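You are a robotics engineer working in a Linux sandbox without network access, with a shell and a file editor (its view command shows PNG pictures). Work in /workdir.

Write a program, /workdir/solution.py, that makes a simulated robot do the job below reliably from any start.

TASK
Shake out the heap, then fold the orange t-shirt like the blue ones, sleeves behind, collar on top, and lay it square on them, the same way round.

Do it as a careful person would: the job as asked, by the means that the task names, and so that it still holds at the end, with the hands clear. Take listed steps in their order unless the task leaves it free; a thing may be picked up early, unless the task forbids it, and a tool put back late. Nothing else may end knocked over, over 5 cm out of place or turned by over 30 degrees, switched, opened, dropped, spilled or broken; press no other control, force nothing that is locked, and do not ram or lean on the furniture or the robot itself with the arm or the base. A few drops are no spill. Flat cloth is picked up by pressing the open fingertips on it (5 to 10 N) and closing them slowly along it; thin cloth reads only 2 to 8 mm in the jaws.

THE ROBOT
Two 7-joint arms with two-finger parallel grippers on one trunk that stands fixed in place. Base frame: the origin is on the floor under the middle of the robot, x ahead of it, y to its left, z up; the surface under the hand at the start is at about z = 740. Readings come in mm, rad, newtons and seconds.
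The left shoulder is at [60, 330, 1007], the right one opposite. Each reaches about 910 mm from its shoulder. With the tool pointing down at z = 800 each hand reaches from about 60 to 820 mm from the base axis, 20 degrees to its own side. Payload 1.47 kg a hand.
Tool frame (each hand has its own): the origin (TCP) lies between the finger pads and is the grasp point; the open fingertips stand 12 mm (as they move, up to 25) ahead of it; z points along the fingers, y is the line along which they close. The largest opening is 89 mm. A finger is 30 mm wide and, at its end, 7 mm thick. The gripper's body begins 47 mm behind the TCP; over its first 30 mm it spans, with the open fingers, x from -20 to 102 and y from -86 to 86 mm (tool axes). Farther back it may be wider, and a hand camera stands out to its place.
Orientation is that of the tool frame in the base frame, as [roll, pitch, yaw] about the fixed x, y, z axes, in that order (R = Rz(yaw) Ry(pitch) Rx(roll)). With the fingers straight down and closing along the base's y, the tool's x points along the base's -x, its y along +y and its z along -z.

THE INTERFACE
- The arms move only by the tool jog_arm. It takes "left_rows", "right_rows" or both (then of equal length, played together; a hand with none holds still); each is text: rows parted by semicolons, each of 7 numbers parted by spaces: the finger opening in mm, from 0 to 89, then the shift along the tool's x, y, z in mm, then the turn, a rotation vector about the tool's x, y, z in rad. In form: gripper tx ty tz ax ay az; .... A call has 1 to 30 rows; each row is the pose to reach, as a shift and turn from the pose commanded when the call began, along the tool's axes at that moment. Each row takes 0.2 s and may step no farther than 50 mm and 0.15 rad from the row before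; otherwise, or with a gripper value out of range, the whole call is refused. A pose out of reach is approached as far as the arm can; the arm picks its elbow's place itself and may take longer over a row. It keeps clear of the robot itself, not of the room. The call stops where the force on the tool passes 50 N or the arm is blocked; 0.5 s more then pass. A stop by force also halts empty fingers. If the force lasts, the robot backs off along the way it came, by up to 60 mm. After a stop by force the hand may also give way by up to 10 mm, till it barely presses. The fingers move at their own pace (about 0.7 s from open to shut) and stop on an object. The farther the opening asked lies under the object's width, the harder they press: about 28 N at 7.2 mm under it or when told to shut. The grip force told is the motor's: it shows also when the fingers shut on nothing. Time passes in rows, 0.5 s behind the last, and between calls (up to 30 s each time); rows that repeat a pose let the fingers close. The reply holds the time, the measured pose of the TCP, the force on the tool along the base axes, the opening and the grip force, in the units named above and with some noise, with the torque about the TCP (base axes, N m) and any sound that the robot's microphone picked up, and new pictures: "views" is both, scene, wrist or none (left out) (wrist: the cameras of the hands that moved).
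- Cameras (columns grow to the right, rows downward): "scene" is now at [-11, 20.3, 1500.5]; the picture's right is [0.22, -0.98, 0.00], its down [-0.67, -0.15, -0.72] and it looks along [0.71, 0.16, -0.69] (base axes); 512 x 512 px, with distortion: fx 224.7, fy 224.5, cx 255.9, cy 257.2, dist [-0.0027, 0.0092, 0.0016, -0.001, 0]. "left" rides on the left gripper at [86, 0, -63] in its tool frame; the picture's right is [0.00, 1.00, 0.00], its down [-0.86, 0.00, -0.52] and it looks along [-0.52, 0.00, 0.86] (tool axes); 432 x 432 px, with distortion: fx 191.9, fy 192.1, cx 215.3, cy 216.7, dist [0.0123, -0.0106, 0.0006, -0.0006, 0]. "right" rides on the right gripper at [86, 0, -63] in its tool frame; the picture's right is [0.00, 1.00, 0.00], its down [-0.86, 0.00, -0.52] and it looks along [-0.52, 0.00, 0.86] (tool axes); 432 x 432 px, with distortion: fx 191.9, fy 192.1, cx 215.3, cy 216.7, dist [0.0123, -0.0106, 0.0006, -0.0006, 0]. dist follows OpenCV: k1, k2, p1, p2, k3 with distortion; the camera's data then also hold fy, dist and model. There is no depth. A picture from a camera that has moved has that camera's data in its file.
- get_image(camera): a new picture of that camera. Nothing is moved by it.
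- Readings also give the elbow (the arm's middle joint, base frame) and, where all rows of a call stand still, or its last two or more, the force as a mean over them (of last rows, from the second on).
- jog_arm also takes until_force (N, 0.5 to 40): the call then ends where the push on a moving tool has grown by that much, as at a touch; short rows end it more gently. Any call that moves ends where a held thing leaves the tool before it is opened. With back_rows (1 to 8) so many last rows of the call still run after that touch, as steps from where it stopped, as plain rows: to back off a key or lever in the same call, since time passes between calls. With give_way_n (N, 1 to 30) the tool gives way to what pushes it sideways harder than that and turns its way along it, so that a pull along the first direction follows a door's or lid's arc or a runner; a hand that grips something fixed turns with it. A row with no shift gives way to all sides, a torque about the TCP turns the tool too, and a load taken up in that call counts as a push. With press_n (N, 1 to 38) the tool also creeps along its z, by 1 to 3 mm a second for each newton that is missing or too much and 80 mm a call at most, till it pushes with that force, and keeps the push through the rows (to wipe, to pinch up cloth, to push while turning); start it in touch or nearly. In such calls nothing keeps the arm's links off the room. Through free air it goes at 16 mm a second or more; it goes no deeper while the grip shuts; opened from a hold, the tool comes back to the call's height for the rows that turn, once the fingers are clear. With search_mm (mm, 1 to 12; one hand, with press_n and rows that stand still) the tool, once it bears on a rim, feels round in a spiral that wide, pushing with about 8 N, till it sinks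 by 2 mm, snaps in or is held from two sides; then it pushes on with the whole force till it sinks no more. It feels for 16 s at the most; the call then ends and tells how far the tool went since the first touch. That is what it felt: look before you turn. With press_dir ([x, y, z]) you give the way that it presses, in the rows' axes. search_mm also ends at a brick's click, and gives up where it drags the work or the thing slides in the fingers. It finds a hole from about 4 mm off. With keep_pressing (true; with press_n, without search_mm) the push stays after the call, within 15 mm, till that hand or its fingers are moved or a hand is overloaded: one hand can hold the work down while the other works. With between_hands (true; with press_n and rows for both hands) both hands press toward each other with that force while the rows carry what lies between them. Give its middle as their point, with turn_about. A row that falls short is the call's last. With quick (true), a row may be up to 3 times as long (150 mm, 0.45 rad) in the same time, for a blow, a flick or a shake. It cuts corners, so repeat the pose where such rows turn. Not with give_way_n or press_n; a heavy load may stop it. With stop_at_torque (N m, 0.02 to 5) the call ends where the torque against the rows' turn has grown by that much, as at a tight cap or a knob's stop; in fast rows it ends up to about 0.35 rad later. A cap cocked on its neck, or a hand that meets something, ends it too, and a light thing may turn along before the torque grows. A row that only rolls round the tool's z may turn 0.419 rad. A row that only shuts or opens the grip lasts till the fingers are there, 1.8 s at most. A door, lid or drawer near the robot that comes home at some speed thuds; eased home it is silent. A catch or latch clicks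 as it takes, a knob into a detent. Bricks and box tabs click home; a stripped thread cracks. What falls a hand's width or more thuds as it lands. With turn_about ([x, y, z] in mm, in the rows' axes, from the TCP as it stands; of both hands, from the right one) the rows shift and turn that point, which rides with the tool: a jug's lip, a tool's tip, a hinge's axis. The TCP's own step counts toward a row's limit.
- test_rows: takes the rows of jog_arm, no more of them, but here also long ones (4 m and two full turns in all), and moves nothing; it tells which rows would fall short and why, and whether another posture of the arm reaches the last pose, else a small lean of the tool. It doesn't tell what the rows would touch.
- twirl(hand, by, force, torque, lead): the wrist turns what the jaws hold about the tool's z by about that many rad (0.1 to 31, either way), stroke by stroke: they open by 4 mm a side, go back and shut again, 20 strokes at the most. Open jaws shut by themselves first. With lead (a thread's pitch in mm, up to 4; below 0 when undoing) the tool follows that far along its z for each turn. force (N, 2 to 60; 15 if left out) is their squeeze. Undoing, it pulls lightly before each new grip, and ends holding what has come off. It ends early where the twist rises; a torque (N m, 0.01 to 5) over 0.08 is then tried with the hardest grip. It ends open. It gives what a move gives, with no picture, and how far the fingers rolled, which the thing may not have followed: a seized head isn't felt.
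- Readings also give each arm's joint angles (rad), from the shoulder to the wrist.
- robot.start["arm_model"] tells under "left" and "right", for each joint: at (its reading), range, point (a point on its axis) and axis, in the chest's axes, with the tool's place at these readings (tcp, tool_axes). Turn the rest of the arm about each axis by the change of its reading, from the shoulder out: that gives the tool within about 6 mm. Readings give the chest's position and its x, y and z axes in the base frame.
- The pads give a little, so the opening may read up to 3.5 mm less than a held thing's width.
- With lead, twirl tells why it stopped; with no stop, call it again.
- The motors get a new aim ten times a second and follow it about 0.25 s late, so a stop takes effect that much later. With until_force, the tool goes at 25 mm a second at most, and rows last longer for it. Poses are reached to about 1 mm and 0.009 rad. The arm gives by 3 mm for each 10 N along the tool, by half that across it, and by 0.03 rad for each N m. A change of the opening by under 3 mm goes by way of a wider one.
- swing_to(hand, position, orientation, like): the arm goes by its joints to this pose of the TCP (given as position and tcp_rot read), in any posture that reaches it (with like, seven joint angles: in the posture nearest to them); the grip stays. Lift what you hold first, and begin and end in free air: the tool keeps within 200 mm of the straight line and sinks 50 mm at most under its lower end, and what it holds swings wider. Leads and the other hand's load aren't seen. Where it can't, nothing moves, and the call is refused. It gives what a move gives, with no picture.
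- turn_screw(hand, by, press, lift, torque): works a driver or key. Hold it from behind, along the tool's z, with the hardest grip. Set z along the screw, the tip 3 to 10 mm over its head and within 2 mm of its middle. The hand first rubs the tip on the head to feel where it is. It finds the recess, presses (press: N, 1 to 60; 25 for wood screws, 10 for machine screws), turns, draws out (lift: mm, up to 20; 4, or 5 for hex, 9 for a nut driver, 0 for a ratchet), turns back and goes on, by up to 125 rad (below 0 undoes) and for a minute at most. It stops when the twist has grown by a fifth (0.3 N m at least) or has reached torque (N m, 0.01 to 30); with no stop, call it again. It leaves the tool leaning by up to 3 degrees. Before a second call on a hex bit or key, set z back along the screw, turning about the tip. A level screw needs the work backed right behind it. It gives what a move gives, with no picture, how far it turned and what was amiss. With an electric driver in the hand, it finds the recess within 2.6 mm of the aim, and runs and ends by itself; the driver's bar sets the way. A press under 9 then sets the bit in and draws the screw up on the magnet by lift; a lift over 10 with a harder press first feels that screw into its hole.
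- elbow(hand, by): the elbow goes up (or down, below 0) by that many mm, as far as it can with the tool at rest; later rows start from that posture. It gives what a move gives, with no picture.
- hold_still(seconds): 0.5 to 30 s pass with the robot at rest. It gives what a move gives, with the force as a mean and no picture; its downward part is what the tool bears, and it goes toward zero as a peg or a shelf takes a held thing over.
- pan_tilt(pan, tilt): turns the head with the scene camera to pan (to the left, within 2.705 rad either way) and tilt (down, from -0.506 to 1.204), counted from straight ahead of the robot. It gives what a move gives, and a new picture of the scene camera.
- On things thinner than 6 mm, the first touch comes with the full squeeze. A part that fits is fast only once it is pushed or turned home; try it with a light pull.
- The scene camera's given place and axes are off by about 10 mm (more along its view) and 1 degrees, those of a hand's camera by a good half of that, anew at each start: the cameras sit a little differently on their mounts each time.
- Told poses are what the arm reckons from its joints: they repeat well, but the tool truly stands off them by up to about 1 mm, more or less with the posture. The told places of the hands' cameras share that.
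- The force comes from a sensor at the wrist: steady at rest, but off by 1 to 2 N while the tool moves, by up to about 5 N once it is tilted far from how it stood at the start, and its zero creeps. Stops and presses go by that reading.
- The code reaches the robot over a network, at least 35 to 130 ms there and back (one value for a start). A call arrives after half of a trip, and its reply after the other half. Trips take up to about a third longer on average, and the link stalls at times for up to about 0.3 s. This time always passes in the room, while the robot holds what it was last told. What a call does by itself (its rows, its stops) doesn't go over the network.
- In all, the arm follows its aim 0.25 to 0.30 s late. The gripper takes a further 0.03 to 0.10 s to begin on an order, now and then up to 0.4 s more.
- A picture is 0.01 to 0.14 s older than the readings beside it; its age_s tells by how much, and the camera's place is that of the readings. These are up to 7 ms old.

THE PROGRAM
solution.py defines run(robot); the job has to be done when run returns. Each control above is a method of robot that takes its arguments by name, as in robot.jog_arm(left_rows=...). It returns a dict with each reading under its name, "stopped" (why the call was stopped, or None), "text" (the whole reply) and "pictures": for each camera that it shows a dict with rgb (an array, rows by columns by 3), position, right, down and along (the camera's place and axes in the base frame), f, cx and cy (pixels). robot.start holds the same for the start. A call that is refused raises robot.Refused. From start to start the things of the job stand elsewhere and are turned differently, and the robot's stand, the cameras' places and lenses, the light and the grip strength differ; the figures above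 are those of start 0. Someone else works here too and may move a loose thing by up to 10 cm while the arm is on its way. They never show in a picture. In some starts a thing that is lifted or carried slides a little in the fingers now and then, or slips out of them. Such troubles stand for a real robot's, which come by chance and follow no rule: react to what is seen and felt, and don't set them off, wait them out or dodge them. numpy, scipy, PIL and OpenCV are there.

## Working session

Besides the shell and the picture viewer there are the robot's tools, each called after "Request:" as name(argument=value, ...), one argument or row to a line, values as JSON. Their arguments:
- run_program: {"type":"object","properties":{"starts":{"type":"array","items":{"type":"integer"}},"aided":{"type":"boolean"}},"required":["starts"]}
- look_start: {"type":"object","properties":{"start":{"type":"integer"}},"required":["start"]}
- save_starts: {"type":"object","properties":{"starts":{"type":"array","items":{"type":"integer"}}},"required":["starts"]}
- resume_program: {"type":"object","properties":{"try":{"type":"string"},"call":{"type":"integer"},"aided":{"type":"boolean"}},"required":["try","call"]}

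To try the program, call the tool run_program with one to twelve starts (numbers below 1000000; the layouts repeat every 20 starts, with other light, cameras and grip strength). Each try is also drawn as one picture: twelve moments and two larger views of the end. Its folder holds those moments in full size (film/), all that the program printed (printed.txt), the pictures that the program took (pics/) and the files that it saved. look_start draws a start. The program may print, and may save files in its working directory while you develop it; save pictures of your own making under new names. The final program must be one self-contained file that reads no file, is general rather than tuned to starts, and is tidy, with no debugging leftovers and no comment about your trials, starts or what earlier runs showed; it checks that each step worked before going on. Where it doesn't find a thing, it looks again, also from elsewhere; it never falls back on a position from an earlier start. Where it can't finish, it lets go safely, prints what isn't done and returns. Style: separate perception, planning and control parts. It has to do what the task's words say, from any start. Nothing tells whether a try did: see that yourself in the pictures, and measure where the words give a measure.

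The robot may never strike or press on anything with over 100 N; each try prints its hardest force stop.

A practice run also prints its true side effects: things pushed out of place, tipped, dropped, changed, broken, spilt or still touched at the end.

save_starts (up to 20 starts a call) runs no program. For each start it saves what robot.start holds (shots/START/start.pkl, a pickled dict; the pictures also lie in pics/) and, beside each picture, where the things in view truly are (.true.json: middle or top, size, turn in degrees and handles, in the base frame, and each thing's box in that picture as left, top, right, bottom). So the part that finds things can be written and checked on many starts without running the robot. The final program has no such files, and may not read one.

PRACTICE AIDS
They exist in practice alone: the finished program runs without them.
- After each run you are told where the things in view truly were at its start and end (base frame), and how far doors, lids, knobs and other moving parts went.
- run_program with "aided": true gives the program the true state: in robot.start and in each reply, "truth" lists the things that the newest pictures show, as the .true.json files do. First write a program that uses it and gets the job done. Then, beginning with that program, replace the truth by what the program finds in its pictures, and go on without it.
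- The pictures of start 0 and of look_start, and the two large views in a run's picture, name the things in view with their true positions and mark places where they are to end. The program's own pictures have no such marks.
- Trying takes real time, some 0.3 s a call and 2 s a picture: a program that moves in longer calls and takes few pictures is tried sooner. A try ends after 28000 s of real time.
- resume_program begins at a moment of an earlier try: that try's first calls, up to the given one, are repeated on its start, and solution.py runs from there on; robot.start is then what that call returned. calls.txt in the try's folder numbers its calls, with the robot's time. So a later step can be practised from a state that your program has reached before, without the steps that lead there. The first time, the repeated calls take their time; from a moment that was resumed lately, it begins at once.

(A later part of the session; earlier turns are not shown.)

View /workdir/pics/a.png

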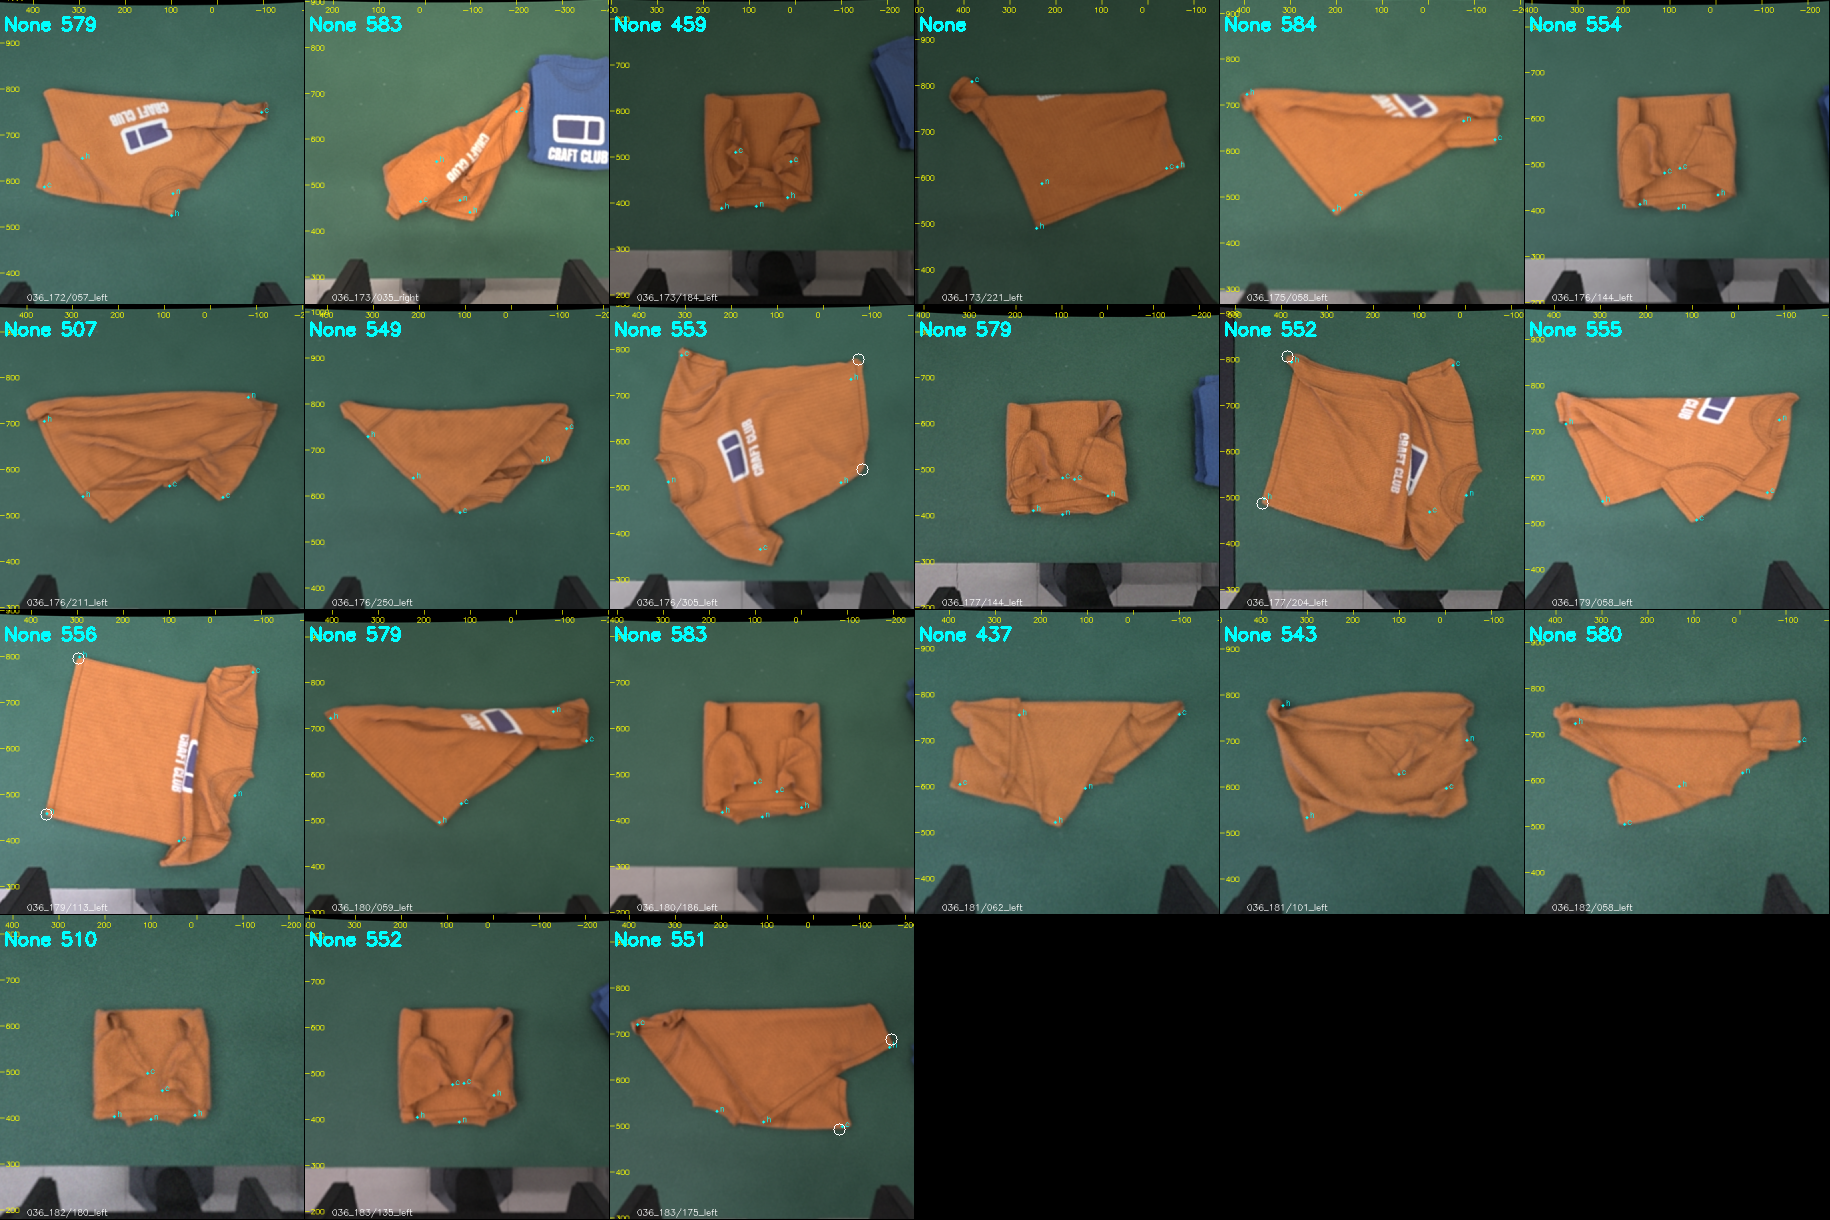

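```bash
cd /workdir; wc -l src/*.py; cat src/a_geom.py src/e_control.py
```

```text
   63 src/a_geom.py
  138 src/b_camera.py
  136 src/c_map.py
  149 src/d_lie.py
   85 src/d_pile.py
  167 src/e_control.py
  248 src/f_skills.py
  138 src/g_plan.py
  332 src/h_task.py
 1456 total
"""Shake out a heaped t-shirt, fold it like the ones on the pile and lay it on them.

Lengths are in mm and angles in rad, in the robot's base frame.  On a shirt, u runs
across it from its middle line and v runs from the top of the neck towards the hem.
"""
from collections import namedtuple

import cv2
import numpy as np
from scipy import ndimage
from scipy.optimize import least_squares, minimize
from scipy.spatial.transform import Rotation, Slerp

HANDS = ('left', 'right')
SIDE = {'left': 1, 'right': -1}
OTHER = {'left': 'right', 'right': 'left'}
TABLE_Z = 740.0


def unit(vector):
    vector = np.asarray(vector, float)
    return vector / max(np.linalg.norm(vector), 1e-9)


def perp(vector):
    return np.array([-vector[1], vector[0]], float)


def heading(vector):
    return np.arctan2(vector[1], vector[0])


def direction(angle):
    return np.array([np.cos(angle), np.sin(angle)])


def wrap(angle):
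    return (angle + np.pi) % (2 * np.pi) - np.pi


def distance(a, b):
    return np.linalg.norm(np.asarray(a, float) - b, axis=-1)


def at(xy, z):
    return np.array([xy[0], xy[1], z], float)


class Frame:
    """A shirt's (u, v) axes on the table: where its neck is and which way its hem lies."""

    def __init__(self, origin, angle):
        self.origin, self.angle = np.asarray(origin, float), angle
        self.v = direction(angle)
        self.u = perp(self.v)

    def world(self, uv):
        return self.origin + np.asarray(uv, float) @ np.array([self.u, self.v])

    def local(self, xy):
        return (np.asarray(xy, float) - self.origin) @ np.array([self.u, self.v]).T


# ---------------------------------------------------------------------------------------
# Control: the arms
# ---------------------------------------------------------------------------------------

TIP = 25.0                      # the shut fingertips stand this far ahead of the TCP
WRIST_TO_TIP = 271.6
SHOULDERS = {hand: np.array([60.0, 330.0 * SIDE[hand], 1007.0]) for hand in HANDS}
DOWNWARD = Rotation.from_matrix(np.diag([-1.0, 1.0, -1.0]))

Goal = namedtuple('Goal', 'tip yaw grip lean', defaults=(None,) * 4)
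Goal.__doc__ = """Where the fingertips go; `lean` is the way and angle that they point off straight down.

What is left out stays as it is, but a new place without a lean means an upright hand.
"""


def pointing(lean):
    angle = np.linalg.norm(lean)
    return np.r_[np.asarray(lean) * np.sinc(angle / np.pi), -np.cos(angle)]


def stretch(hand, tip, axis):
    """How far the arm is stretched with the tool along `axis`, as a share of its reach."""
    wrist = np.asarray(tip) - WRIST_TO_TIP * axis - SHOULDERS[hand]
    along = wrist @ axis
    return np.hypot(np.linalg.norm(wrist - along * axis) - 76, along) / 632


def tool_rotation(hand, state):
    """The tool's turn for (x, y, z, yaw, lean x, lean y), leaning outward as reach needs."""
    wanted = Rotation.from_rotvec([state[5], -state[4], 0]) * Rotation.from_euler('z', state[3]) * DOWNWARD
    axis = wanted.apply([0, 0, 1.0])
    if stretch(hand, state[:3], axis) < 1:
        return wanted
    hinge = at(-perp(unit(state[:2] - SHOULDERS[hand][:2])), 0)
    angles = np.arange(0, 1.7, 0.01)[:, None]
    axes = (axis * np.cos(angles) + np.cross(hinge, axis) * np.sin(angles)
            + hinge * (hinge @ axis) * (1 - np.cos(angles)))
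    needs = np.array([stretch(hand, state[:3], leant) for leant in axes])
    least = np.argmax(needs < 1) if needs.min() < 1 else needs.argmin()
    return Rotation.from_rotvec(hinge * angles[least]) * wanted


def lean_of(rotation):
    axis = rotation.apply([0, 0, 1.0])
    return unit(axis[:2]) * np.arccos(np.clip(-axis[2], -1, 1))


class Arms:
    """Moves both hands along lists of goals and keeps the latest readings."""

    def __init__(self, robot):
        self.robot, self.readings = robot, dict(robot.start)
        self.grip = {hand: round(self.width(hand)) if self.width(hand) > 20 else 0 for hand in HANDS}
        self.state, self.rotation = {}, {}
        for hand in HANDS:
            self.adopt(hand, SIDE[hand] * (self.readings[hand + '_joint angles'][6] + 2.6))

    def width(self, hand):
        return self.readings[hand + '_width']

    def force(self, hand):
        return np.array(self.readings[hand + '_ft_force'])

    def turn(self, hand):
        return Rotation.from_euler('xyz', self.readings[hand + '_tcp_rot'])

    def tip(self, hand):
        return np.array(self.readings[hand + '_position']) + self.turn(hand).apply([0, 0, TIP])

    def adopt(self, hand, yaw_near):
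        """Take the measured pose as the commanded one."""
        rotation = self.rotation[hand] = self.turn(hand)
        lean = lean_of(rotation)
        yaw = heading((Rotation.from_rotvec([-lean[1], lean[0], 0]) * rotation).apply([-1.0, 0, 0]))
        self.state[hand] = np.r_[self.tip(hand), yaw_near + wrap(yaw - yaw_near), lean]

    def aim(self, hand, state, goal):
        """The state that a goal leads to."""
        state = state.copy()
        if goal.tip is not None:
            state[:3], state[4:] = goal.tip, 0
        if goal.yaw is not None:
            state[3] = goal.yaw
        if goal.lean is not None:
            state[4:] = goal.lean
        return state

    def path(self, goals, step, turn):
        """Rows of (state, rotation, grip) for each hand, played together."""
        state, rotation, grip = dict(self.state), dict(self.rotation), dict(self.grip)
        rows = {hand: [] for hand in goals}
        for leg in range(max(map(len, goals.values()))):
            ends, turns, cost = {}, {}, 1e-9
            for hand, way in goals.items():
                goal = way[min(leg, len(way) - 1)]
                ends[hand] = self.aim(hand, state[hand], goal)
                grip[hand] = grip[hand] if goal.grip is None else goal.grip
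                length = distance(ends[hand][:3], state[hand][:3])
                keys = Rotation.concatenate([rotation[hand]] + [
                    tool_rotation(hand, between) for between in np.linspace(state[hand], ends[hand], 9)[1:]])
                turns[hand] = Slerp(np.linspace(0, 1, 9), keys)
                cost = np.maximum(cost, (keys[:-1].inv() * keys[1:]).magnitude() / turn)
                cost = np.maximum(cost, length / 8 / step)
            total = np.r_[0, np.cumsum(cost)]
            count = max(1, int(np.ceil(total[-1] - 1e-4)))
            for share in np.interp(np.arange(1, count + 1) / count * total[-1], total, np.linspace(0, 1, 9)):
                for hand in goals:
                    rotation[hand] = turns[hand](share)
                    rows[hand].append((state[hand] + (ends[hand] - state[hand]) * share, rotation[hand], grip[hand]))
            state = ends
        return rows

    def row_text(self, hand, rows):
        back = self.rotation[hand].inv()
        start = self.state[hand][:3] - self.rotation[hand].apply([0, 0, TIP])
        numbers = [[grip, *back.apply(state[:3] - rotation.apply([0, 0, TIP]) - start),
                    *(back * rotation).as_rotvec()] for state, rotation, grip in rows]
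        return '; '.join(' '.join(f'{n:.4f}' for n in row) for row in numbers)

    def is_off(self, hand):
        return (distance(self.state[hand][:3], self.tip(hand)) > 6
                or (self.rotation[hand].inv() * self.turn(hand)).magnitude() > 0.04)

    def move(self, goals, step=45.0, **options):
        """Follow the goals of each hand at `step` mm a row; tells whether all were reached."""
        if step > 45:
            options['quick'] = True
        rows = self.path(goals, step, 0.36 if step > 45 else 0.125)
        for first in range(0, len(next(iter(rows.values()))), 30):
            part = {hand: way[first:first + 30] for hand, way in rows.items()}
            texts = {hand + '_rows': self.row_text(hand, way) for hand, way in part.items()}
            self.readings.update(self.robot.jog_arm(**texts, **options))
            stopped = self.readings['stopped']
            for hand, way in part.items():
                state, self.rotation[hand], self.grip[hand] = way[-1]
                self.state[hand] = state.copy()
                if 'press_n' in options:
                    give = 0.3 * abs(self.force(hand)[2]) * self.rotation[hand].apply([0, 0, 1.0])
                    self.state[hand][:3] = self.tip(hand) + give
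            if not stopped and any(map(self.is_off, part)):
                self.readings.update(self.robot.hold_still(seconds=0.5))
            astray = [hand for hand in part if stopped or self.is_off(hand)]
            for hand in astray:
                self.adopt(hand, self.state[hand][3])
            if astray:
                return False
        return True

    def reach(self, goals, step=45.0):
        """Move, and go for the last goals once more if they were missed in free air."""
        if not self.move(goals, step) and all(np.linalg.norm(self.force(hand)) < 8 for hand in goals):
            self.move({hand: way[-1:] for hand, way in goals.items()}, min(step, 45))
        return all(distance(self.tip(hand), way[-1].tip) < 15 for hand, way in goals.items())

    def swing(self, hand, goal, like):
        """Go by the joints to an upright pose, in the posture nearest to `like`."""
        rotation = Rotation.from_euler('z', goal.yaw) * DOWNWARD
        try:
            self.readings.update(self.robot.swing_to(
                hand=hand, position=(goal.tip - rotation.apply([0, 0, TIP])).tolist(),
                orientation=rotation.as_euler('xyz').tolist(), like=like))
        except self.robot.Refused:
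            return
        self.adopt(hand, goal.yaw)
```

```bash
cd /workdir; cat src/h_task.py
```

```text
# ---------------------------------------------------------------------------------------
# The job
# ---------------------------------------------------------------------------------------

PATIENCE = 1500                 # seconds after which no new attempt is begun
ATTEMPTS = 12


class Job:
    def __init__(self, robot):
        self.hands = Hands(robot)
        self.arms = self.hands.arms
        self.lane = 100.0           # the shirt is worked on along this y, clear of the pile
        self.heaps = 0
        self.pile_points = None
        self.pile = None            # the pile as last measured
        self.home = None            # the pile's frame before it was turned
        self.on_pile = False

    # -- looking ------------------------------------------------------------------------

    def spot(self, colour):
        """The points of the pile's top shirt, as the head's camera sees them."""
        self.hands.park(*HANDS)
        for pan in (0.0, -0.5, 0.5):
            blob = colour_blob(self.hands.glance(pan), colour, TABLE_Z + 40)[2]
            if blob is not None:
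                return MAP_XY[blob]
        raise Setback('the pile is nowhere to be seen')

    def measure_pile(self, colour):
        for height in (440, 520):
            middle = self.spot(colour).mean(0)
            pile = find_pile([self.hands.look(middle + [0, aside], height, 'right') for aside in (-90, 90)], colour)
            if pile:
                return pile
        raise Setback('no folded shirt shows on the pile')

    def survey(self, z=TABLE_Z + 4):
        """Find the shirt with the head's camera, then look at it from above."""
        self.hands.park(*HANDS)
        for pan in (0.0, -0.5, 0.5):
            scene = self.hands.glance(pan)
            top = TopView([scene], z)
            if top.area > 8000:
                top = TopView([self.hands.look((top.points.min(0) + top.points.max(0)) / 2), scene], z)
                if top.area > 8000:
                    return top
        raise Setback('the shirt is nowhere to be seen')

    def can_pinch(self, hand, grasp):
        return can_pinch(hand, grasp, self.hands.table, self.pile_points)

    # -- shaking out --------------------------------------------------------------------

    def shake_and_trail(self, hand, low):
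        """Shake the shirt by one point, then draw it out to the left with its lowest point trailing."""
        high = Goal((500, 0, TABLE_Z + 630), SIDE[hand] * np.pi)
        tip = self.arms.state[hand][:3]
        self.hands.carry({hand: [Goal(tip + [0, 0, 130]), high]}, step=80)
        dip = Goal(np.add(high.tip, [0, 0, -95]))
        self.hands.carry({hand: [dip, high, dip, high, dip] + [high] * 4}, step=100)
        self.hands.carry({hand: [Goal((500, 610 - low, TABLE_Z + low))]})

    def pinch_trailing_end(self, hand):
        rightward = np.array([0, -1.0])
        rough = shirt_in(self.hands.glance()).extreme(rightward)
        self.arms.move({hand: [Goal(at(rough - [40, 20], TABLE_Z + 190), SIDE[hand] * np.pi, 60, (0.25, 0))]},
                       step=120)
        top = shirt_in(self.hands.view(hand))
        grasp = tip_grasp(top, top.extreme(rightward, rough, 120))
        if not self.can_pinch(hand, grasp):
            raise Setback('the end of the shirt is out of reach')
        self.hands.pinch({hand: grasp})

    def hang_heap(self, top):
        """Go from lowest point to lowest point, to two corners that are far apart."""
        hand, grasp = plan_heap_grasp(top, self.can_pinch, self.heaps)
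        self.heaps += 1
        self.hands.pinch({hand: grasp})
        self.shake_and_trail(hand, 200 if hand == 'left' else 330)
        self.hands.open(*HANDS)
        self.hands.park(*HANDS)
        self.pinch_trailing_end('left')
        self.shake_and_trail('left', 250)
        self.pinch_trailing_end('right')
        span = Span(self.hands)
        span.width = 380
        span.go((470, self.lane + 40, 1150, 0), step=60)

    def hang_by_cuffs(self, grasps):
        self.hands.pinch(grasps)
        span = Span(self.hands)
        span.width = min(span.width - 30, 410)
        span.go((*span.middle[:2], TABLE_Z + 120, span.angle), (470, self.lane + 40, 1190, 0), step=60)

    def hang_by_hem(self, grasps):
        """Lift the shirt by two corners; tells whether they are as far apart as those of a hem."""
        self.hands.pinch(grasps)
        span = Span(self.hands)
        span.width = min(span.width, 300) - 10
        span.go((*span.middle[:2], TABLE_Z + 200, span.angle), (500, self.lane, 1260, 0), step=60)
        return 305 < span.tighten(430, 45) < 395

    def shake_and_lay(self):
        span = Span(self.hands)
        span.tighten(580, 15)
        span.shake()
        y, end = self.lane + 40, np.interp(span.width, [500, 550], [750, 700])
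        span.go((295, y, 1160, 0), (295, y, 1160, 0), (end - 90, y, 795, 0), (end, y, 780, 0))
        self.hands.open(*HANDS)

    def shake_by_hem(self):
        span = Span(self.hands)
        span.width = min(span.width, HEM_SPAN)
        span.shake()
        return span

    def change_hands(self, span):
        """Put the shirt down face up with its hem to the left, and take each corner with the other hand."""
        quarter, start, end = np.pi / 2, self.lane - 220, 130
        span.go((540, start, 1260, quarter), (540, start + 25, TABLE_Z + 330, quarter),
                (540, end, TABLE_Z + 22, quarter))
        corners = [self.arms.state[hand][:2].copy() for hand in HANDS]
        self.hands.let_go({hand: np.array([0, 1.0]) for hand in HANDS})
        self.hands.open(*HANDS)
        top = shirt_in(self.hands.look((540, end - 40), 400))
        corners = [top.extreme(np.array([way, 1.0]), corner) for way, corner in zip((-1, 1), corners)]
        self.hands.park(*HANDS)
        return self.hang_by_hem(plan_hem_grasps(top, corners, -quarter, (np.pi, -np.pi)))

    def lay_face_down(self):
        """Lay the shirt out by its hem, which stays in the hands; returns its frame, or None."""
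        hem = np.array([840, self.lane])
        span = self.shake_by_hem()
        face_up = shows_print(TopView([self.hands.glance()], TABLE_Z + 150))
        for _ in range(3):
            if face_up:
                if not self.change_hands(span):
                    break
                span = self.shake_by_hem()
            span.go(*[(350, self.lane, 1260, 0)] * 2)
            span.go((390, self.lane, 1200, 0), (770, self.lane, 830, 0), (*hem, 800, 0), step=110)
            top = shirt_in(self.hands.glance())
            (frame, fit), face_up = find_laid_out(top, hem), shows_print(top)
            if fit > 0.905 and shoulder_drop(top, frame) < 50 and not face_up:
                return frame
            span.go((600, self.lane, 1050, 0), (500, self.lane, 1260, 0), step=60)
            if fit < 0.885:
                break
            span.shake()
        return None

    def spread(self):
        """Lift and lay the shirt by ever better corners, until it can be laid out by its hem."""
        kind = None
        for _ in range(6):
            top = self.survey()
            lies = [lie for lie in recognise(top) if lie.kind != kind]
            kind, grasps = plan_lift(top, lies, self.can_pinch)
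            self.hands.park(*HANDS)
            if kind is None:
                self.hang_heap(top)
            elif kind == 'cuffs':
                self.hang_by_cuffs(grasps)
            elif self.hang_by_hem(grasps) and (frame := self.lay_face_down()):
                return frame
            self.shake_and_lay()
        raise Setback('the shirt does not shake out')

    # -- folding ------------------------------------------------------------------------

    def look_at_folds(self, frame, hand=None, z=TABLE_Z + 4):
        return shirt_in(self.hands.look(frame.world((0, 120)), 380, hand), z)

    def fold_in_half(self, frame):
        half = Span(self.hands).width / 2
        self.hands.turn_over({hand: (at(frame.world((SIDE[hand] * half, 20)), TABLE_Z + 18),
                                     self.arms.state[hand][3] + frame.angle) for hand in HANDS}, tilt=0.24)
        self.hands.let_go({hand: -frame.v for hand in HANDS}, opening=18)
        self.hands.open(*HANDS)
        top = self.look_at_folds(frame)
        frame, length = find_half_folded(top, frame)
        if abs(length - HEM[1] / 2) > 22:
            raise Setback('the fold in half is askew')
        return frame, top

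    def fold_side(self, hand, frame, top):
        """Turn a side over by its sleeve, see where its crease is, and draw that in to its place."""
        side = SIDE[hand]
        grasp = plan_side_grasp(top, frame, side)
        self.hands.park(OTHER[hand])
        u, v = frame.local(self.hands.pinch({hand: grasp})[hand])
        over = frame.world((2 * side * CREASE - u, v))
        self.hands.turn_over({hand: (at(over, TABLE_Z + 34), self.arms.state[hand][3])}, rise=0.35, tilt=0)
        crease = find_crease(shirt_in(self.hands.glance(), TABLE_Z + 14), frame, side)
        excess = 16 if crease is None else np.clip(crease - CREASE, -5, 45)
        end = over + grasp.inward * 2 * excess
        self.hands.carry({hand: [Goal(at(end, TABLE_Z + 28), lean=-grasp.inward * 0.5)]}, step=20)
        self.hands.let_go({hand: grasp.inward}, opening=18)
        self.hands.open(hand)

    def fold(self, frame):
        frame, top = self.fold_in_half(frame)
        self.fold_side('left', frame, top)
        self.fold_side('right', frame, self.look_at_folds(frame, 'right'))
        return frame

    # -- stacking -----------------------------------------------------------------------

    def turn_pile(self, target):
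        self.hands.park('left')
        self.hands.push('right', plan_push(self.pile, target))
        self.pile = self.pile._replace(frame=target)

    def bring_pile_within_reach(self):
        for _ in range(3):
            self.pile = self.measure_pile(is_blue)
            target = plan_pile_turn(self.pile)
            if target is None:
                return
            self.home = self.home or self.pile.frame
            self.turn_pile(target)
        raise Setback('the pile is out of reach')

    def turn_pile_back(self):
        for _ in range(3):
            if self.home is None or abs(wrap(self.home.angle - self.pile.frame.angle)) < 0.17:
                return
            self.turn_pile(self.home)
            self.pile = self.pile._replace(frame=self.measure_pile(is_orange if self.on_pile else is_blue).frame)
        raise Setback('the pile does not turn')

    def pick_up(self, top, packet):
        """Hang the packet by both ends of its fold; returns how far apart the hands hold it."""
        grasps = plan_packet_grasps(top, packet)
        left, right = (grasps[hand].edge for hand in HANDS)
        fold, apart = Frame((left + right) / 2, packet.frame.angle), distance(left, right)
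        self.hands.park(*HANDS)
        self.hands.pinch({'right': grasps['right']})
        self.hands.carry({'right': [Goal(self.arms.state['right'][:3] + [0, 0, 6], lean=fold.u * 0.45)]})
        self.arms.move({'left': [Goal(at(left + fold.u * 70, 900), grasps['left'].yaw, 50)]}, step=120)
        self.hands.pinch({'left': grasps['left']})
        held = packet.length - PACKET_GRIP
        stations = [(-PACKET_GRIP - back, TABLE_Z + up, 0)
                    for back, up in ((10, 40), (90, 150), (170, held), (190, held + 75))]
        self.hands.carry(plan_packet_way(fold, apart, stations, self.hands.table), step=35)
        return apart

    def lay_on_pile(self, packet, apart):
        """Lay the hanging packet on the pile, collar first, which turns it face up."""
        def way(*stations):
            stations = [(v, self.pile.top + up, lean) for v, up, lean in stations]
            return plan_packet_way(self.pile.frame, apart, stations, self.hands.table)

        half, hang = packet.length / 2, packet.length - 4
        self.on_pile = True
        self.hands.carry(way((half + 15, hang + 30, 0), (half + OVERSHOOT, hang + 25, 0),
                             (half + OVERSHOOT, hang - 30, 0)), step=30)
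        self.hands.carry(way((half - 30, hang - 45, 0), (half - 0.5 * hang, 0.58 * hang, 0),
                             (62 - half, 45, 0.2), (37 - half, 24, 0.28)), step=25)
        self.hands.let_go({hand: -self.pile.frame.v for hand in HANDS}, opening=30, slide=40)
        self.hands.open(*HANDS)

    def stack(self, frame):
        self.bring_pile_within_reach()
        top = self.look_at_folds(frame, z=TABLE_Z + 12)
        packet = find_packet(top, frame.angle)
        if max(abs(packet.width - self.pile.width), abs(packet.length - self.pile.length)) > 35 or packet.fill < 0.88:
            raise Setback('the folds are askew')
        self.lay_on_pile(packet, self.pick_up(top, packet))
        fault = find_fault(self.measure_pile(is_orange), self.pile)
        if fault:
            raise Setback(f'the shirt {fault}')
        if has_moved(self.pile, self.hands.look(self.pile.frame.origin, 440, 'right')):
            raise Setback('the pile has moved from under the shirt')

    # -- beginning and ending an attempt ------------------------------------------------

    def put_down(self):
        """Lower whatever is still held onto the table, and let go of it."""
        held = [hand for hand in HANDS if self.hands.holds(hand) and self.arms.tip(hand)[2] > TABLE_Z + 130]
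        free = [hand for hand in HANDS if hand not in held]
        self.hands.open(*free)
        if held:
            self.hands.park(*free)
            shift = (550, self.lane) - np.mean([self.arms.state[hand][:2] for hand in held], 0)
            self.arms.move({hand: [Goal(at(self.arms.state[hand][:2] + shift, z))
                                   for z in (self.arms.state[hand][2], TABLE_Z + 100)] for hand in held})
            self.hands.open(*held)

    def fetch_from_pile(self):
        middle = self.survey(self.pile.top).deepest()
        hand = 'left' if middle[1] > 0 else 'right'
        self.hands.park(OTHER[hand])
        self.hands.pinch_from_above(hand, middle)
        self.hands.carry({hand: [Goal(at(middle, TABLE_Z + 550))]})
        self.put_down()
        self.on_pile = False

    def attempt(self):
        if self.hands.table is None:
            self.hands.calibrate()
        if self.on_pile:
            self.fetch_from_pile()
        self.pile_points = self.spot(is_blue)
        self.lane = max(100.0, self.pile_points[:, 1].max() + 300)
        self.stack(self.fold(self.spread()))

    def succeeds(self, step):
        try:
            step()
        except (Setback, self.hands.robot.Refused, ValueError) as setback:
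            print(f'Setback: {setback}.')
            self.put_down()
            return False
        return True


def run(robot):
    job = Job(robot)
    try:
        done = any(job.succeeds(job.attempt) for _ in range(ATTEMPTS) if job.arms.readings['time_s'] < PATIENCE)
    except Breakdown as breakdown:
        print(f'Breakdown: {breakdown}.')
        job.put_down()
        done = False
    if not done:
        print('Not done: the orange t-shirt does not lie neatly folded on the pile.')
    if not job.succeeds(job.turn_pile_back):
        print('Not done: the pile may not be turned back to how it stood.')
    job.hands.park(*HANDS)
```

```bash
cd /workdir; cat src/f_skills.py src/g_plan.py
```

```text
# ---------------------------------------------------------------------------------------
# Control: looking, pinching and letting go
# ---------------------------------------------------------------------------------------

EMPTY_JAWS = 0.55
ONE_LAYER = 1.45                # the jaws read less than this on a single layer of cloth
PINCH_FORCE = 7
ELBOW_UP = [-0.2, -0.5, 0.0, 2.2, 0.0, 1.4, -0.2]
Grasp = namedtuple('Grasp', 'edge inward depth thickness yaw dip least', defaults=(18, 3, None, 0.0, EMPTY_JAWS))
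Grasp.__doc__ = """A pinch of the last `depth` mm of cloth at `edge`, closing along `inward`.

The outer finger dips by the angle `dip`, and the shut jaws have to read more than `least`.
"""


class Setback(Exception):
    """A step did not work, and the shirt has to be looked at afresh."""


class Breakdown(Exception):
    """The robot cannot go on."""


def shirt_in(view, z=TABLE_Z + 4):
    top = TopView([view], z)
    if top.area < 2000:
        raise Setback('the shirt is not in view')
    return top


def closing_yaw(hand, way):
    """The yaw near the middle of the wrist's range at which the jaws close along `way`."""
    yaw = heading(way) - np.pi / 2
    return yaw + np.pi * np.round((SIDE[hand] * (np.pi + 0.3) - yaw) / np.pi)


def level_lean(hand, tip, closing):
    """The least lean that reaches `tip` and keeps both fingertips at one height."""
    way = perp(closing)
    way *= np.sign(way @ (tip[:2] - SHOULDERS[hand][:2]))
    for angle in np.arange(0, 0.9, 0.02):
        if stretch(hand, tip, pointing(way * angle)) < 0.99:
            return way * angle
    return None


class Hands:
    """The robot's basic skills with cloth."""

    def __init__(self, robot):
        self.robot, self.arms = robot, Arms(robot)
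        self.fixes = {name: np.zeros(6) for name in HANDS + ('scene',)}
        self.table, self.pan = None, None

    def view(self, name):
        return View(name, self.robot.get_image(camera=name)['pictures'][name], self.fixes[name])

    def glance(self, pan=0.0):
        """A view of the table from the head."""
        if pan != self.pan:
            self.robot.pan_tilt(pan=pan, tilt=0.8)
            self.pan = pan
        return self.view('scene')

    def parked(self, hand):
        return Goal((400, 400 * SIDE[hand], 1050), np.pi * SIDE[hand], 40)

    def park(self, *hands):
        """Take hands out of the way, and bring arms that have wandered back to elbow-up."""
        hands = [hand for hand in hands if distance(self.arms.state[hand][:3], self.parked(hand).tip) > 5]
        if hands:
            self.arms.move({hand: [self.parked(hand)] for hand in hands}, step=120)
        for hand in hands:
            if np.abs(np.array(self.arms.readings[hand + '_joint angles']) - ELBOW_UP).max() > 0.7:
                self.arms.swing(hand, self.parked(hand), ELBOW_UP)

    def calibrate(self):
        views = []
        for (x, y, z), yaw, lean in (((430, 350, 1060), 0.5, 0), ((400, 400, 900), 1, 0.1),
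                                     ((430, 380, 920), 1.5, 0), ((520, 350, 1060), 1, 0.45)):
            self.arms.move({hand: [Goal((x, y * SIDE[hand], z), yaw * np.pi * SIDE[hand], 89, (lean, 0))]
                            for hand in HANDS}, step=120)
            views += [self.view(hand) for hand in HANDS]
        self.fixes, self.table = calibrate(views + [self.glance()])

    def look(self, centre, height=480, hand=None):
        """The table round `centre`, seen from `height` above it by a hand's camera."""
        hand = hand or ('left' if centre[1] > -40 else 'right')
        tip = (np.clip(centre[0] - 55 - 0.1 * height, 300, 600), centre[1], TABLE_Z + height - 112)
        self.park(*HANDS)
        self.arms.move({hand: [Goal(tip, np.pi * SIDE[hand], 89, (0.35, 0))]}, step=120)
        return self.view(hand)

    def holds(self, hand, least=EMPTY_JAWS):
        return self.arms.grip[hand] == 0 and least < self.arms.width(hand) < 30

    def carry(self, goals, step=45.0):
        """Move hands that hold the cloth, and make sure that they still do."""
        self.arms.reach(goals, step)
        if not all(map(self.holds, goals)):
            raise Setback('the cloth slipped out of the fingers')

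    def pinch(self, grasps):
        """Pinch until each hand has cloth, deeper after a miss; returns the points that are held."""
        held = {}
        for _ in range(3):
            for hand, edge in self.pinch_once(grasps).items():
                if self.holds(hand, grasps[hand].least):
                    held[hand] = edge + grasps[hand].inward * grasps[hand].depth
            grasps = {hand: grasp._replace(depth=grasp.depth + 8) for hand, grasp in grasps.items() if hand not in held}
            if not grasps:
                return held
            self.let_go({hand: -grasp.inward for hand, grasp in grasps.items()})
        raise Setback('the fingers did not get the cloth')

    def pinch_once(self, grasps, floor=TABLE_Z, margin=14):
        """Pinch up the cloth's edge, with the outer finger sweeping in along the bare table."""
        poses = {}
        for hand, grasp in grasps.items():
            lean = level_lean(hand, at(grasp.edge + grasp.inward * 10, floor), grasp.inward)
            if lean is None:
                raise Setback('the cloth is out of reach')
            yaw = closing_yaw(hand, grasp.inward) if grasp.yaw is None else grasp.yaw
            poses[hand] = yaw, lean, grasp.depth + margin + 7

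        def goal(hand, edge, height, shut=0.0):
            grasp, (yaw, lean, opening) = grasps[hand], poses[hand]
            sine = np.sin(np.linalg.norm(lean))
            opening *= 1 - shut
            xy = edge + grasp.inward * (grasp.depth - opening / 2) + unit(lean) * min(25 * sine, 10)
            step = opening / 2 * np.sin(grasp.dip)
            z = floor + 15 * sine + max(step + 1, grasp.thickness - step) + height
            return Goal(at(xy, z), yaw, opening, lean + grasp.inward * grasp.dip)

        if not self.arms.reach({hand: [goal(hand, grasp.edge, 56)] for hand, grasp in grasps.items()}, step=100):
            raise Setback('the hand could not get over the cloth')
        if any(self.arms.width(hand) < 10 for hand in grasps):
            raise Breakdown('the fingers do not open')
        edges = {}
        for hand, grasp in grasps.items():
            close_up = TopView([self.view(hand)], floor + grasp.thickness)
            edges[hand] = close_up.edge(grasp.edge, -grasp.inward)
            if edges[hand] is None:
                raise Setback('the cloth is not where it was')
        self.arms.move({hand: [goal(hand, edges[hand], 16), goal(hand, edges[hand], 0)]
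                        for hand, grasp in grasps.items()}, step=40)
        strokes = (0, 0, 0.04, 0.28, 0.52, 0.76, 0.92, 1)
        self.arms.move({hand: [goal(hand, edges[hand], 0, shut) for shut in strokes]
                        for hand, grasp in grasps.items()}, press_n=PINCH_FORCE)
        return edges

    def pinch_from_above(self, hand, xy):
        """Pinch up cloth that lies at an unknown height."""
        yaw = closing_yaw(hand, perp(xy - SHOULDERS[hand][:2]))
        self.arms.move({hand: [Goal(at(xy, TABLE_Z + 125), yaw, 50)]}, step=100)
        self.arms.move({hand: [Goal(at(xy, TABLE_Z))]}, step=6, until_force=4)
        lean = self.arms.state[hand][4:]
        self.arms.move({hand: [Goal(None, None, grip, lean) for grip in (50, 50, 40, 30, 20, 10, 0)]},
                       press_n=PINCH_FORCE)
        if not self.holds(hand):
            raise Setback('the fingers did not get the cloth')

    def push(self, hand, way):
        """Come down beside a thing at the first goal, push it along the others and lift off."""
        def raised(goal, height):
            return goal._replace(tip=goal.tip + [0, 0, height])

        if self.arms.move({hand: [raised(way[0], 150), raised(way[0], 60)]}, step=100):
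            self.arms.move({hand: way[:1]}, step=6, until_force=6)
        short = self.arms.state[hand][2] - way[0].tip[2]
        if short > 9:
            raise Setback('the hand could not get beside the pile')
        self.arms.move({hand: [raised(goal, short + 1) for goal in way[1:]]}, step=12)
        self.arms.move({hand: [raised(way[-1], 150)]})

    def let_go(self, away, opening=22, slide=30):
        """Open a little and draw each hand out level, which strokes the pinched edge flat."""
        goals = {}
        for hand, way in away.items():
            tip, lean = self.arms.state[hand][:3], self.arms.state[hand][4:]
            goals[hand] = [Goal(tip + at(way * along, up), None, opening, lean)
                           for along, up in ((2, 1), (4, 2), (slide / 2, 2), (slide, 3), (slide + 10, 45))]
        self.arms.move(goals, step=45)

    def turn_over(self, moves, rise=0.3, tilt=0.55):
        """Carry pinched edges over in an arc; `moves` has each hand's end point and yaw."""
        goals = {}
        for hand, (end, yaw) in moves.items():
            start = self.arms.state[hand]
            chord = end - start[:3]
            goals[hand] = []
            for angle in np.linspace(0, np.pi, 6)[1:]:
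                share = (1 - np.cos(angle)) / 2
                height = rise * np.linalg.norm(chord) * np.sin(angle) + 10 * (share < 1)
                lean = start[4:] * (1 - share) - unit(chord[:2]) * tilt * share
                goals[hand].append(Goal(start[:3] + chord * share + [0, 0, height],
                                        start[3] + (yaw - start[3]) * share, None, lean))
        self.carry(goals, step=35)

    def open(self, *hands):
        """Let go of whatever is held, and lift the hands off it."""
        goals = {}
        for hand in hands:
            tip, lean = self.arms.state[hand][:3], self.arms.state[hand][4:]
            goals[hand] = [Goal(grip=40)] * 2 + [Goal(at(tip, max(tip[2], TABLE_Z + 160)), lean=lean)]
        if goals:
            self.arms.move(goals, step=60)


class Span:
    """Both hands, holding the cloth between them."""

    def __init__(self, hands):
        self.hands, self.arms = hands, hands.arms
        left, right = (self.arms.state[hand][:3] for hand in HANDS)
        self.middle, self.width = (left + right) / 2, distance(left[:2], right[:2])
        self.angle = heading(left - right) - np.pi / 2
        self.yaws = {hand: self.arms.state[hand][3] - self.angle for hand in HANDS}

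    def goals(self, stations):
        """Each station has the (x, y, z) of the middle and the way that the span faces."""
        return {hand: [Goal(at((x, y) + perp(direction(angle)) * SIDE[hand] * self.width / 2, z),
                            SIDE[hand] * np.clip(SIDE[hand] * (self.yaws[hand] + angle), 0.2, 5.0))
                       for x, y, z, angle in stations] for hand in HANDS}

    def go(self, *stations, step=45.0):
        way = []
        for station in stations:
            legs = int(abs(station[3] - self.angle) / 0.4) + 1
            way += list(np.linspace(np.r_[self.middle, self.angle], station, legs + 1)[1:])
            self.middle, self.angle = np.array(station[:3], float), station[3]
        self.hands.carry(self.goals(way), step)

    def tighten(self, widest, slack):
        """Part the hands until the cloth is taut, then ease it by `slack`; returns the taut width."""
        self.width = widest
        self.arms.move(self.goals([(*self.middle, self.angle)]), step=6, until_force=3)
        taut = distance(*(self.arms.tip(hand) for hand in HANDS))
        self.width = taut - slack
        self.go((*self.middle, self.angle))
        return taut

    def shake(self):
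        high = (*self.middle, self.angle)
        low = (*(self.middle + [25, 0, -70]), self.angle)
        self.go(high, low, high, low, high, high, high, step=100)


# ---------------------------------------------------------------------------------------
# Planning
# ---------------------------------------------------------------------------------------

HEM_GRIP = 16                   # a hem is held this far in from its corners
HEM_SPAN = 315
CREASE = 114                    # the turned-over sides end this far from the middle line
PACKET_INSET = 28               # the folded shirt is held this far in from the ends of its fold
PACKET_GRIP = 34                # so much of that fold goes into the jaws
PACKET_YAW = {'left': 0.5 * np.pi, 'right': -1.5 * np.pi}
OVERSHOOT = 55                  # the hanging shirt is carried this far past the pile's collar
REACH = 900                     # from a shoulder to the fingertips
PUSH_AT = 50                    # pushed on its side this far from its middle towards the collar,
PIVOT = 155                     # the pile turns about a point this far from it the other way
TAPER = 0.07                    # the pile's sides close in towards its collar


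def yaw_near(way, wanted):
    """The yaw nearest to `wanted` at which the jaws close along `way`."""
    yaw = heading(way) - np.pi / 2
    return yaw + np.pi * np.round((wanted - yaw) / np.pi)


def tip_grasp(top, tip, depth=22):
    """A pinch at a point that stands out from the cloth."""
    inward = unit(top.points[distance(top.points, tip) < 55].mean(0) - tip)
    return Grasp(tip, inward, depth, 5)


def can_pinch(hand, grasp, table, pile_points):
    x, y = grasp.edge - grasp.inward * 25
    return (table[0] + 5 < x and table[2] < y < table[3] and distance(pile_points, (x, y)).min() > 35
            and level_lean(hand, at(grasp.edge, TABLE_Z), grasp.inward) is not None)


def plan_heap_grasp(top, can_pinch, skip):
    """The hand and pinch for the heap's most outstanding tip, passing over `skip` of them."""
    tips = top.outline[np.argsort(-distance(top.outline, top.points.mean(0)))]
    choices = []
    while len(tips):
        grasp = tip_grasp(top, tips[0])
        choices += [(hand, grasp) for hand in HANDS if can_pinch(hand, grasp)][:1]
        tips = tips[distance(tips, tips[0]) > 50]
    if not choices:
        raise Setback('the shirt is out of reach')
    return choices[skip % len(choices)]


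def left_first(points, facing=0.0):
    return sorted(points, key=lambda point: -point @ perp(direction(facing)))


def plan_cuff_grasps(top, cuffs):
    return {hand: tip_grasp(top, cuff) for hand, cuff in zip(HANDS, left_first(cuffs))}


def plan_hem_grasps(top, corners, facing=0.0, yaws=(0.5 * np.pi, -1.2 * np.pi)):
    """Pinches just inside both corners of the hem, for a span that faces that way."""
    left, right = left_first(corners, facing)
    along = unit(left - right)
    inward = perp(along) * np.sign(perp(along) @ (top.points.mean(0) - left))
    return {hand: Grasp(corner - SIDE[hand] * along * HEM_GRIP, inward,
                        yaw=yaw_near(inward, yaw), least=ONE_LAYER)
            for hand, corner, yaw in zip(HANDS, (left, right), yaws)}


def plan_lift(top, lies, can_pinch):
    """The kind of the first pair of corners that both hands can pinch, and those pinches."""
    for kind, corners in lies:
        grasps = {'hem': plan_hem_grasps, 'cuffs': plan_cuff_grasps}[kind](top, corners)
        if all(can_pinch(hand, grasp) for hand, grasp in grasps.items()):
            return kind, grasps
    return None, None


def plan_side_grasp(top, frame, side):
    """The pinch on a sleeve that takes the whole side of the half-folded shirt with it."""
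    edge = top.edge(frame.world((side * 200, 120)), side * frame.u, span=90)
    if edge is None:
        raise Setback('a side of the shirt is not where it should be')
    return Grasp(edge, -side * frame.u, 22, 4)


def plan_packet_grasps(top, packet):
    """Pinches through all layers at both ends of the packet's fold."""
    frame = packet.frame
    u, v = frame.local(top.points).T
    right, left = np.percentile(u[v > packet.length - 50], [0.5, 99.5])
    return {hand: Grasp(frame.world((end - SIDE[hand] * PACKET_INSET, packet.length)), -frame.v, PACKET_GRIP,
                        thickness=8, yaw=PACKET_YAW[hand] + frame.angle, dip=0.34, least=3.5)
            for hand, end in zip(HANDS, (left, right))}


def plan_packet_way(frame, apart, stations, table):
    """Goals for the hands that hold the packet's fold; each station has v, z and a lean along v.

    The hands lean apart, but the right one leans inward rather than over the table's edge.
    """
    def goal(hand, v, z, lean):
        xy = frame.world((SIDE[hand] * apart / 2, v))
        sideways = -0.25 if hand == 'left' else np.interp(xy[1] - table[2], [140, 205], [-0.3, 0.25])
        return Goal(at(xy, z), PACKET_YAW[hand] + frame.angle, None, frame.v * lean + frame.u * sideways)

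    return {hand: [goal(hand, *station) for station in stations] for hand in HANDS}


def turned(frame, angle):
    """Where the pile's frame gets to when it is pushed round by an angle."""
    return Frame(frame.world((0, -PIVOT)) + direction(frame.angle + angle) * PIVOT, frame.angle + angle)


def plan_pile_turn(pile):
    """The frame to which the pile has to turn for the left hand to reach over its collar, or None."""
    def need(frame):
        over = frame.world((pile.width / 2 - PACKET_INSET, pile.length / 2 + OVERSHOOT))
        return distance(at(over, pile.top + pile.length - 15), SHOULDERS['left'])

    if need(pile.frame) < REACH:
        return None
    frames = [turned(pile.frame, angle) for angle in np.arange(0.1, 1.0, 0.02)]
    return next((frame for frame in frames if need(frame) < REACH - 15), frames[-1])


def plan_push(pile, target):
    """The way of the right hand's open fingers that pushes the pile round into the `target` frame."""
    angle = wrap(target.angle - pile.frame.angle)
    side = -np.sign(angle)
    drift = target.origin - turned(pile.frame, angle).origin
    way = []
    for share, gap in [(0, 19)] + [(share, 0) for share in np.linspace(0, 1, 5)] + [(1, 19)]:
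        frame = turned(pile.frame, share * angle)
        xy = frame.world((side * (pile.width / 2 + 15 + gap), PUSH_AT)) + share * drift
        yaw, lean = frame.angle - side * TAPER - np.pi / 2, -frame.u * (0.3 if side > 0 else 0)
        tilt = tool_rotation('right', np.r_[xy, TABLE_Z, yaw, lean]).as_matrix()[2, :2]
        way.append(Goal(at(xy, TABLE_Z - 4 + abs(tilt) @ [15, 40]), yaw, 65, lean))
    return way
```

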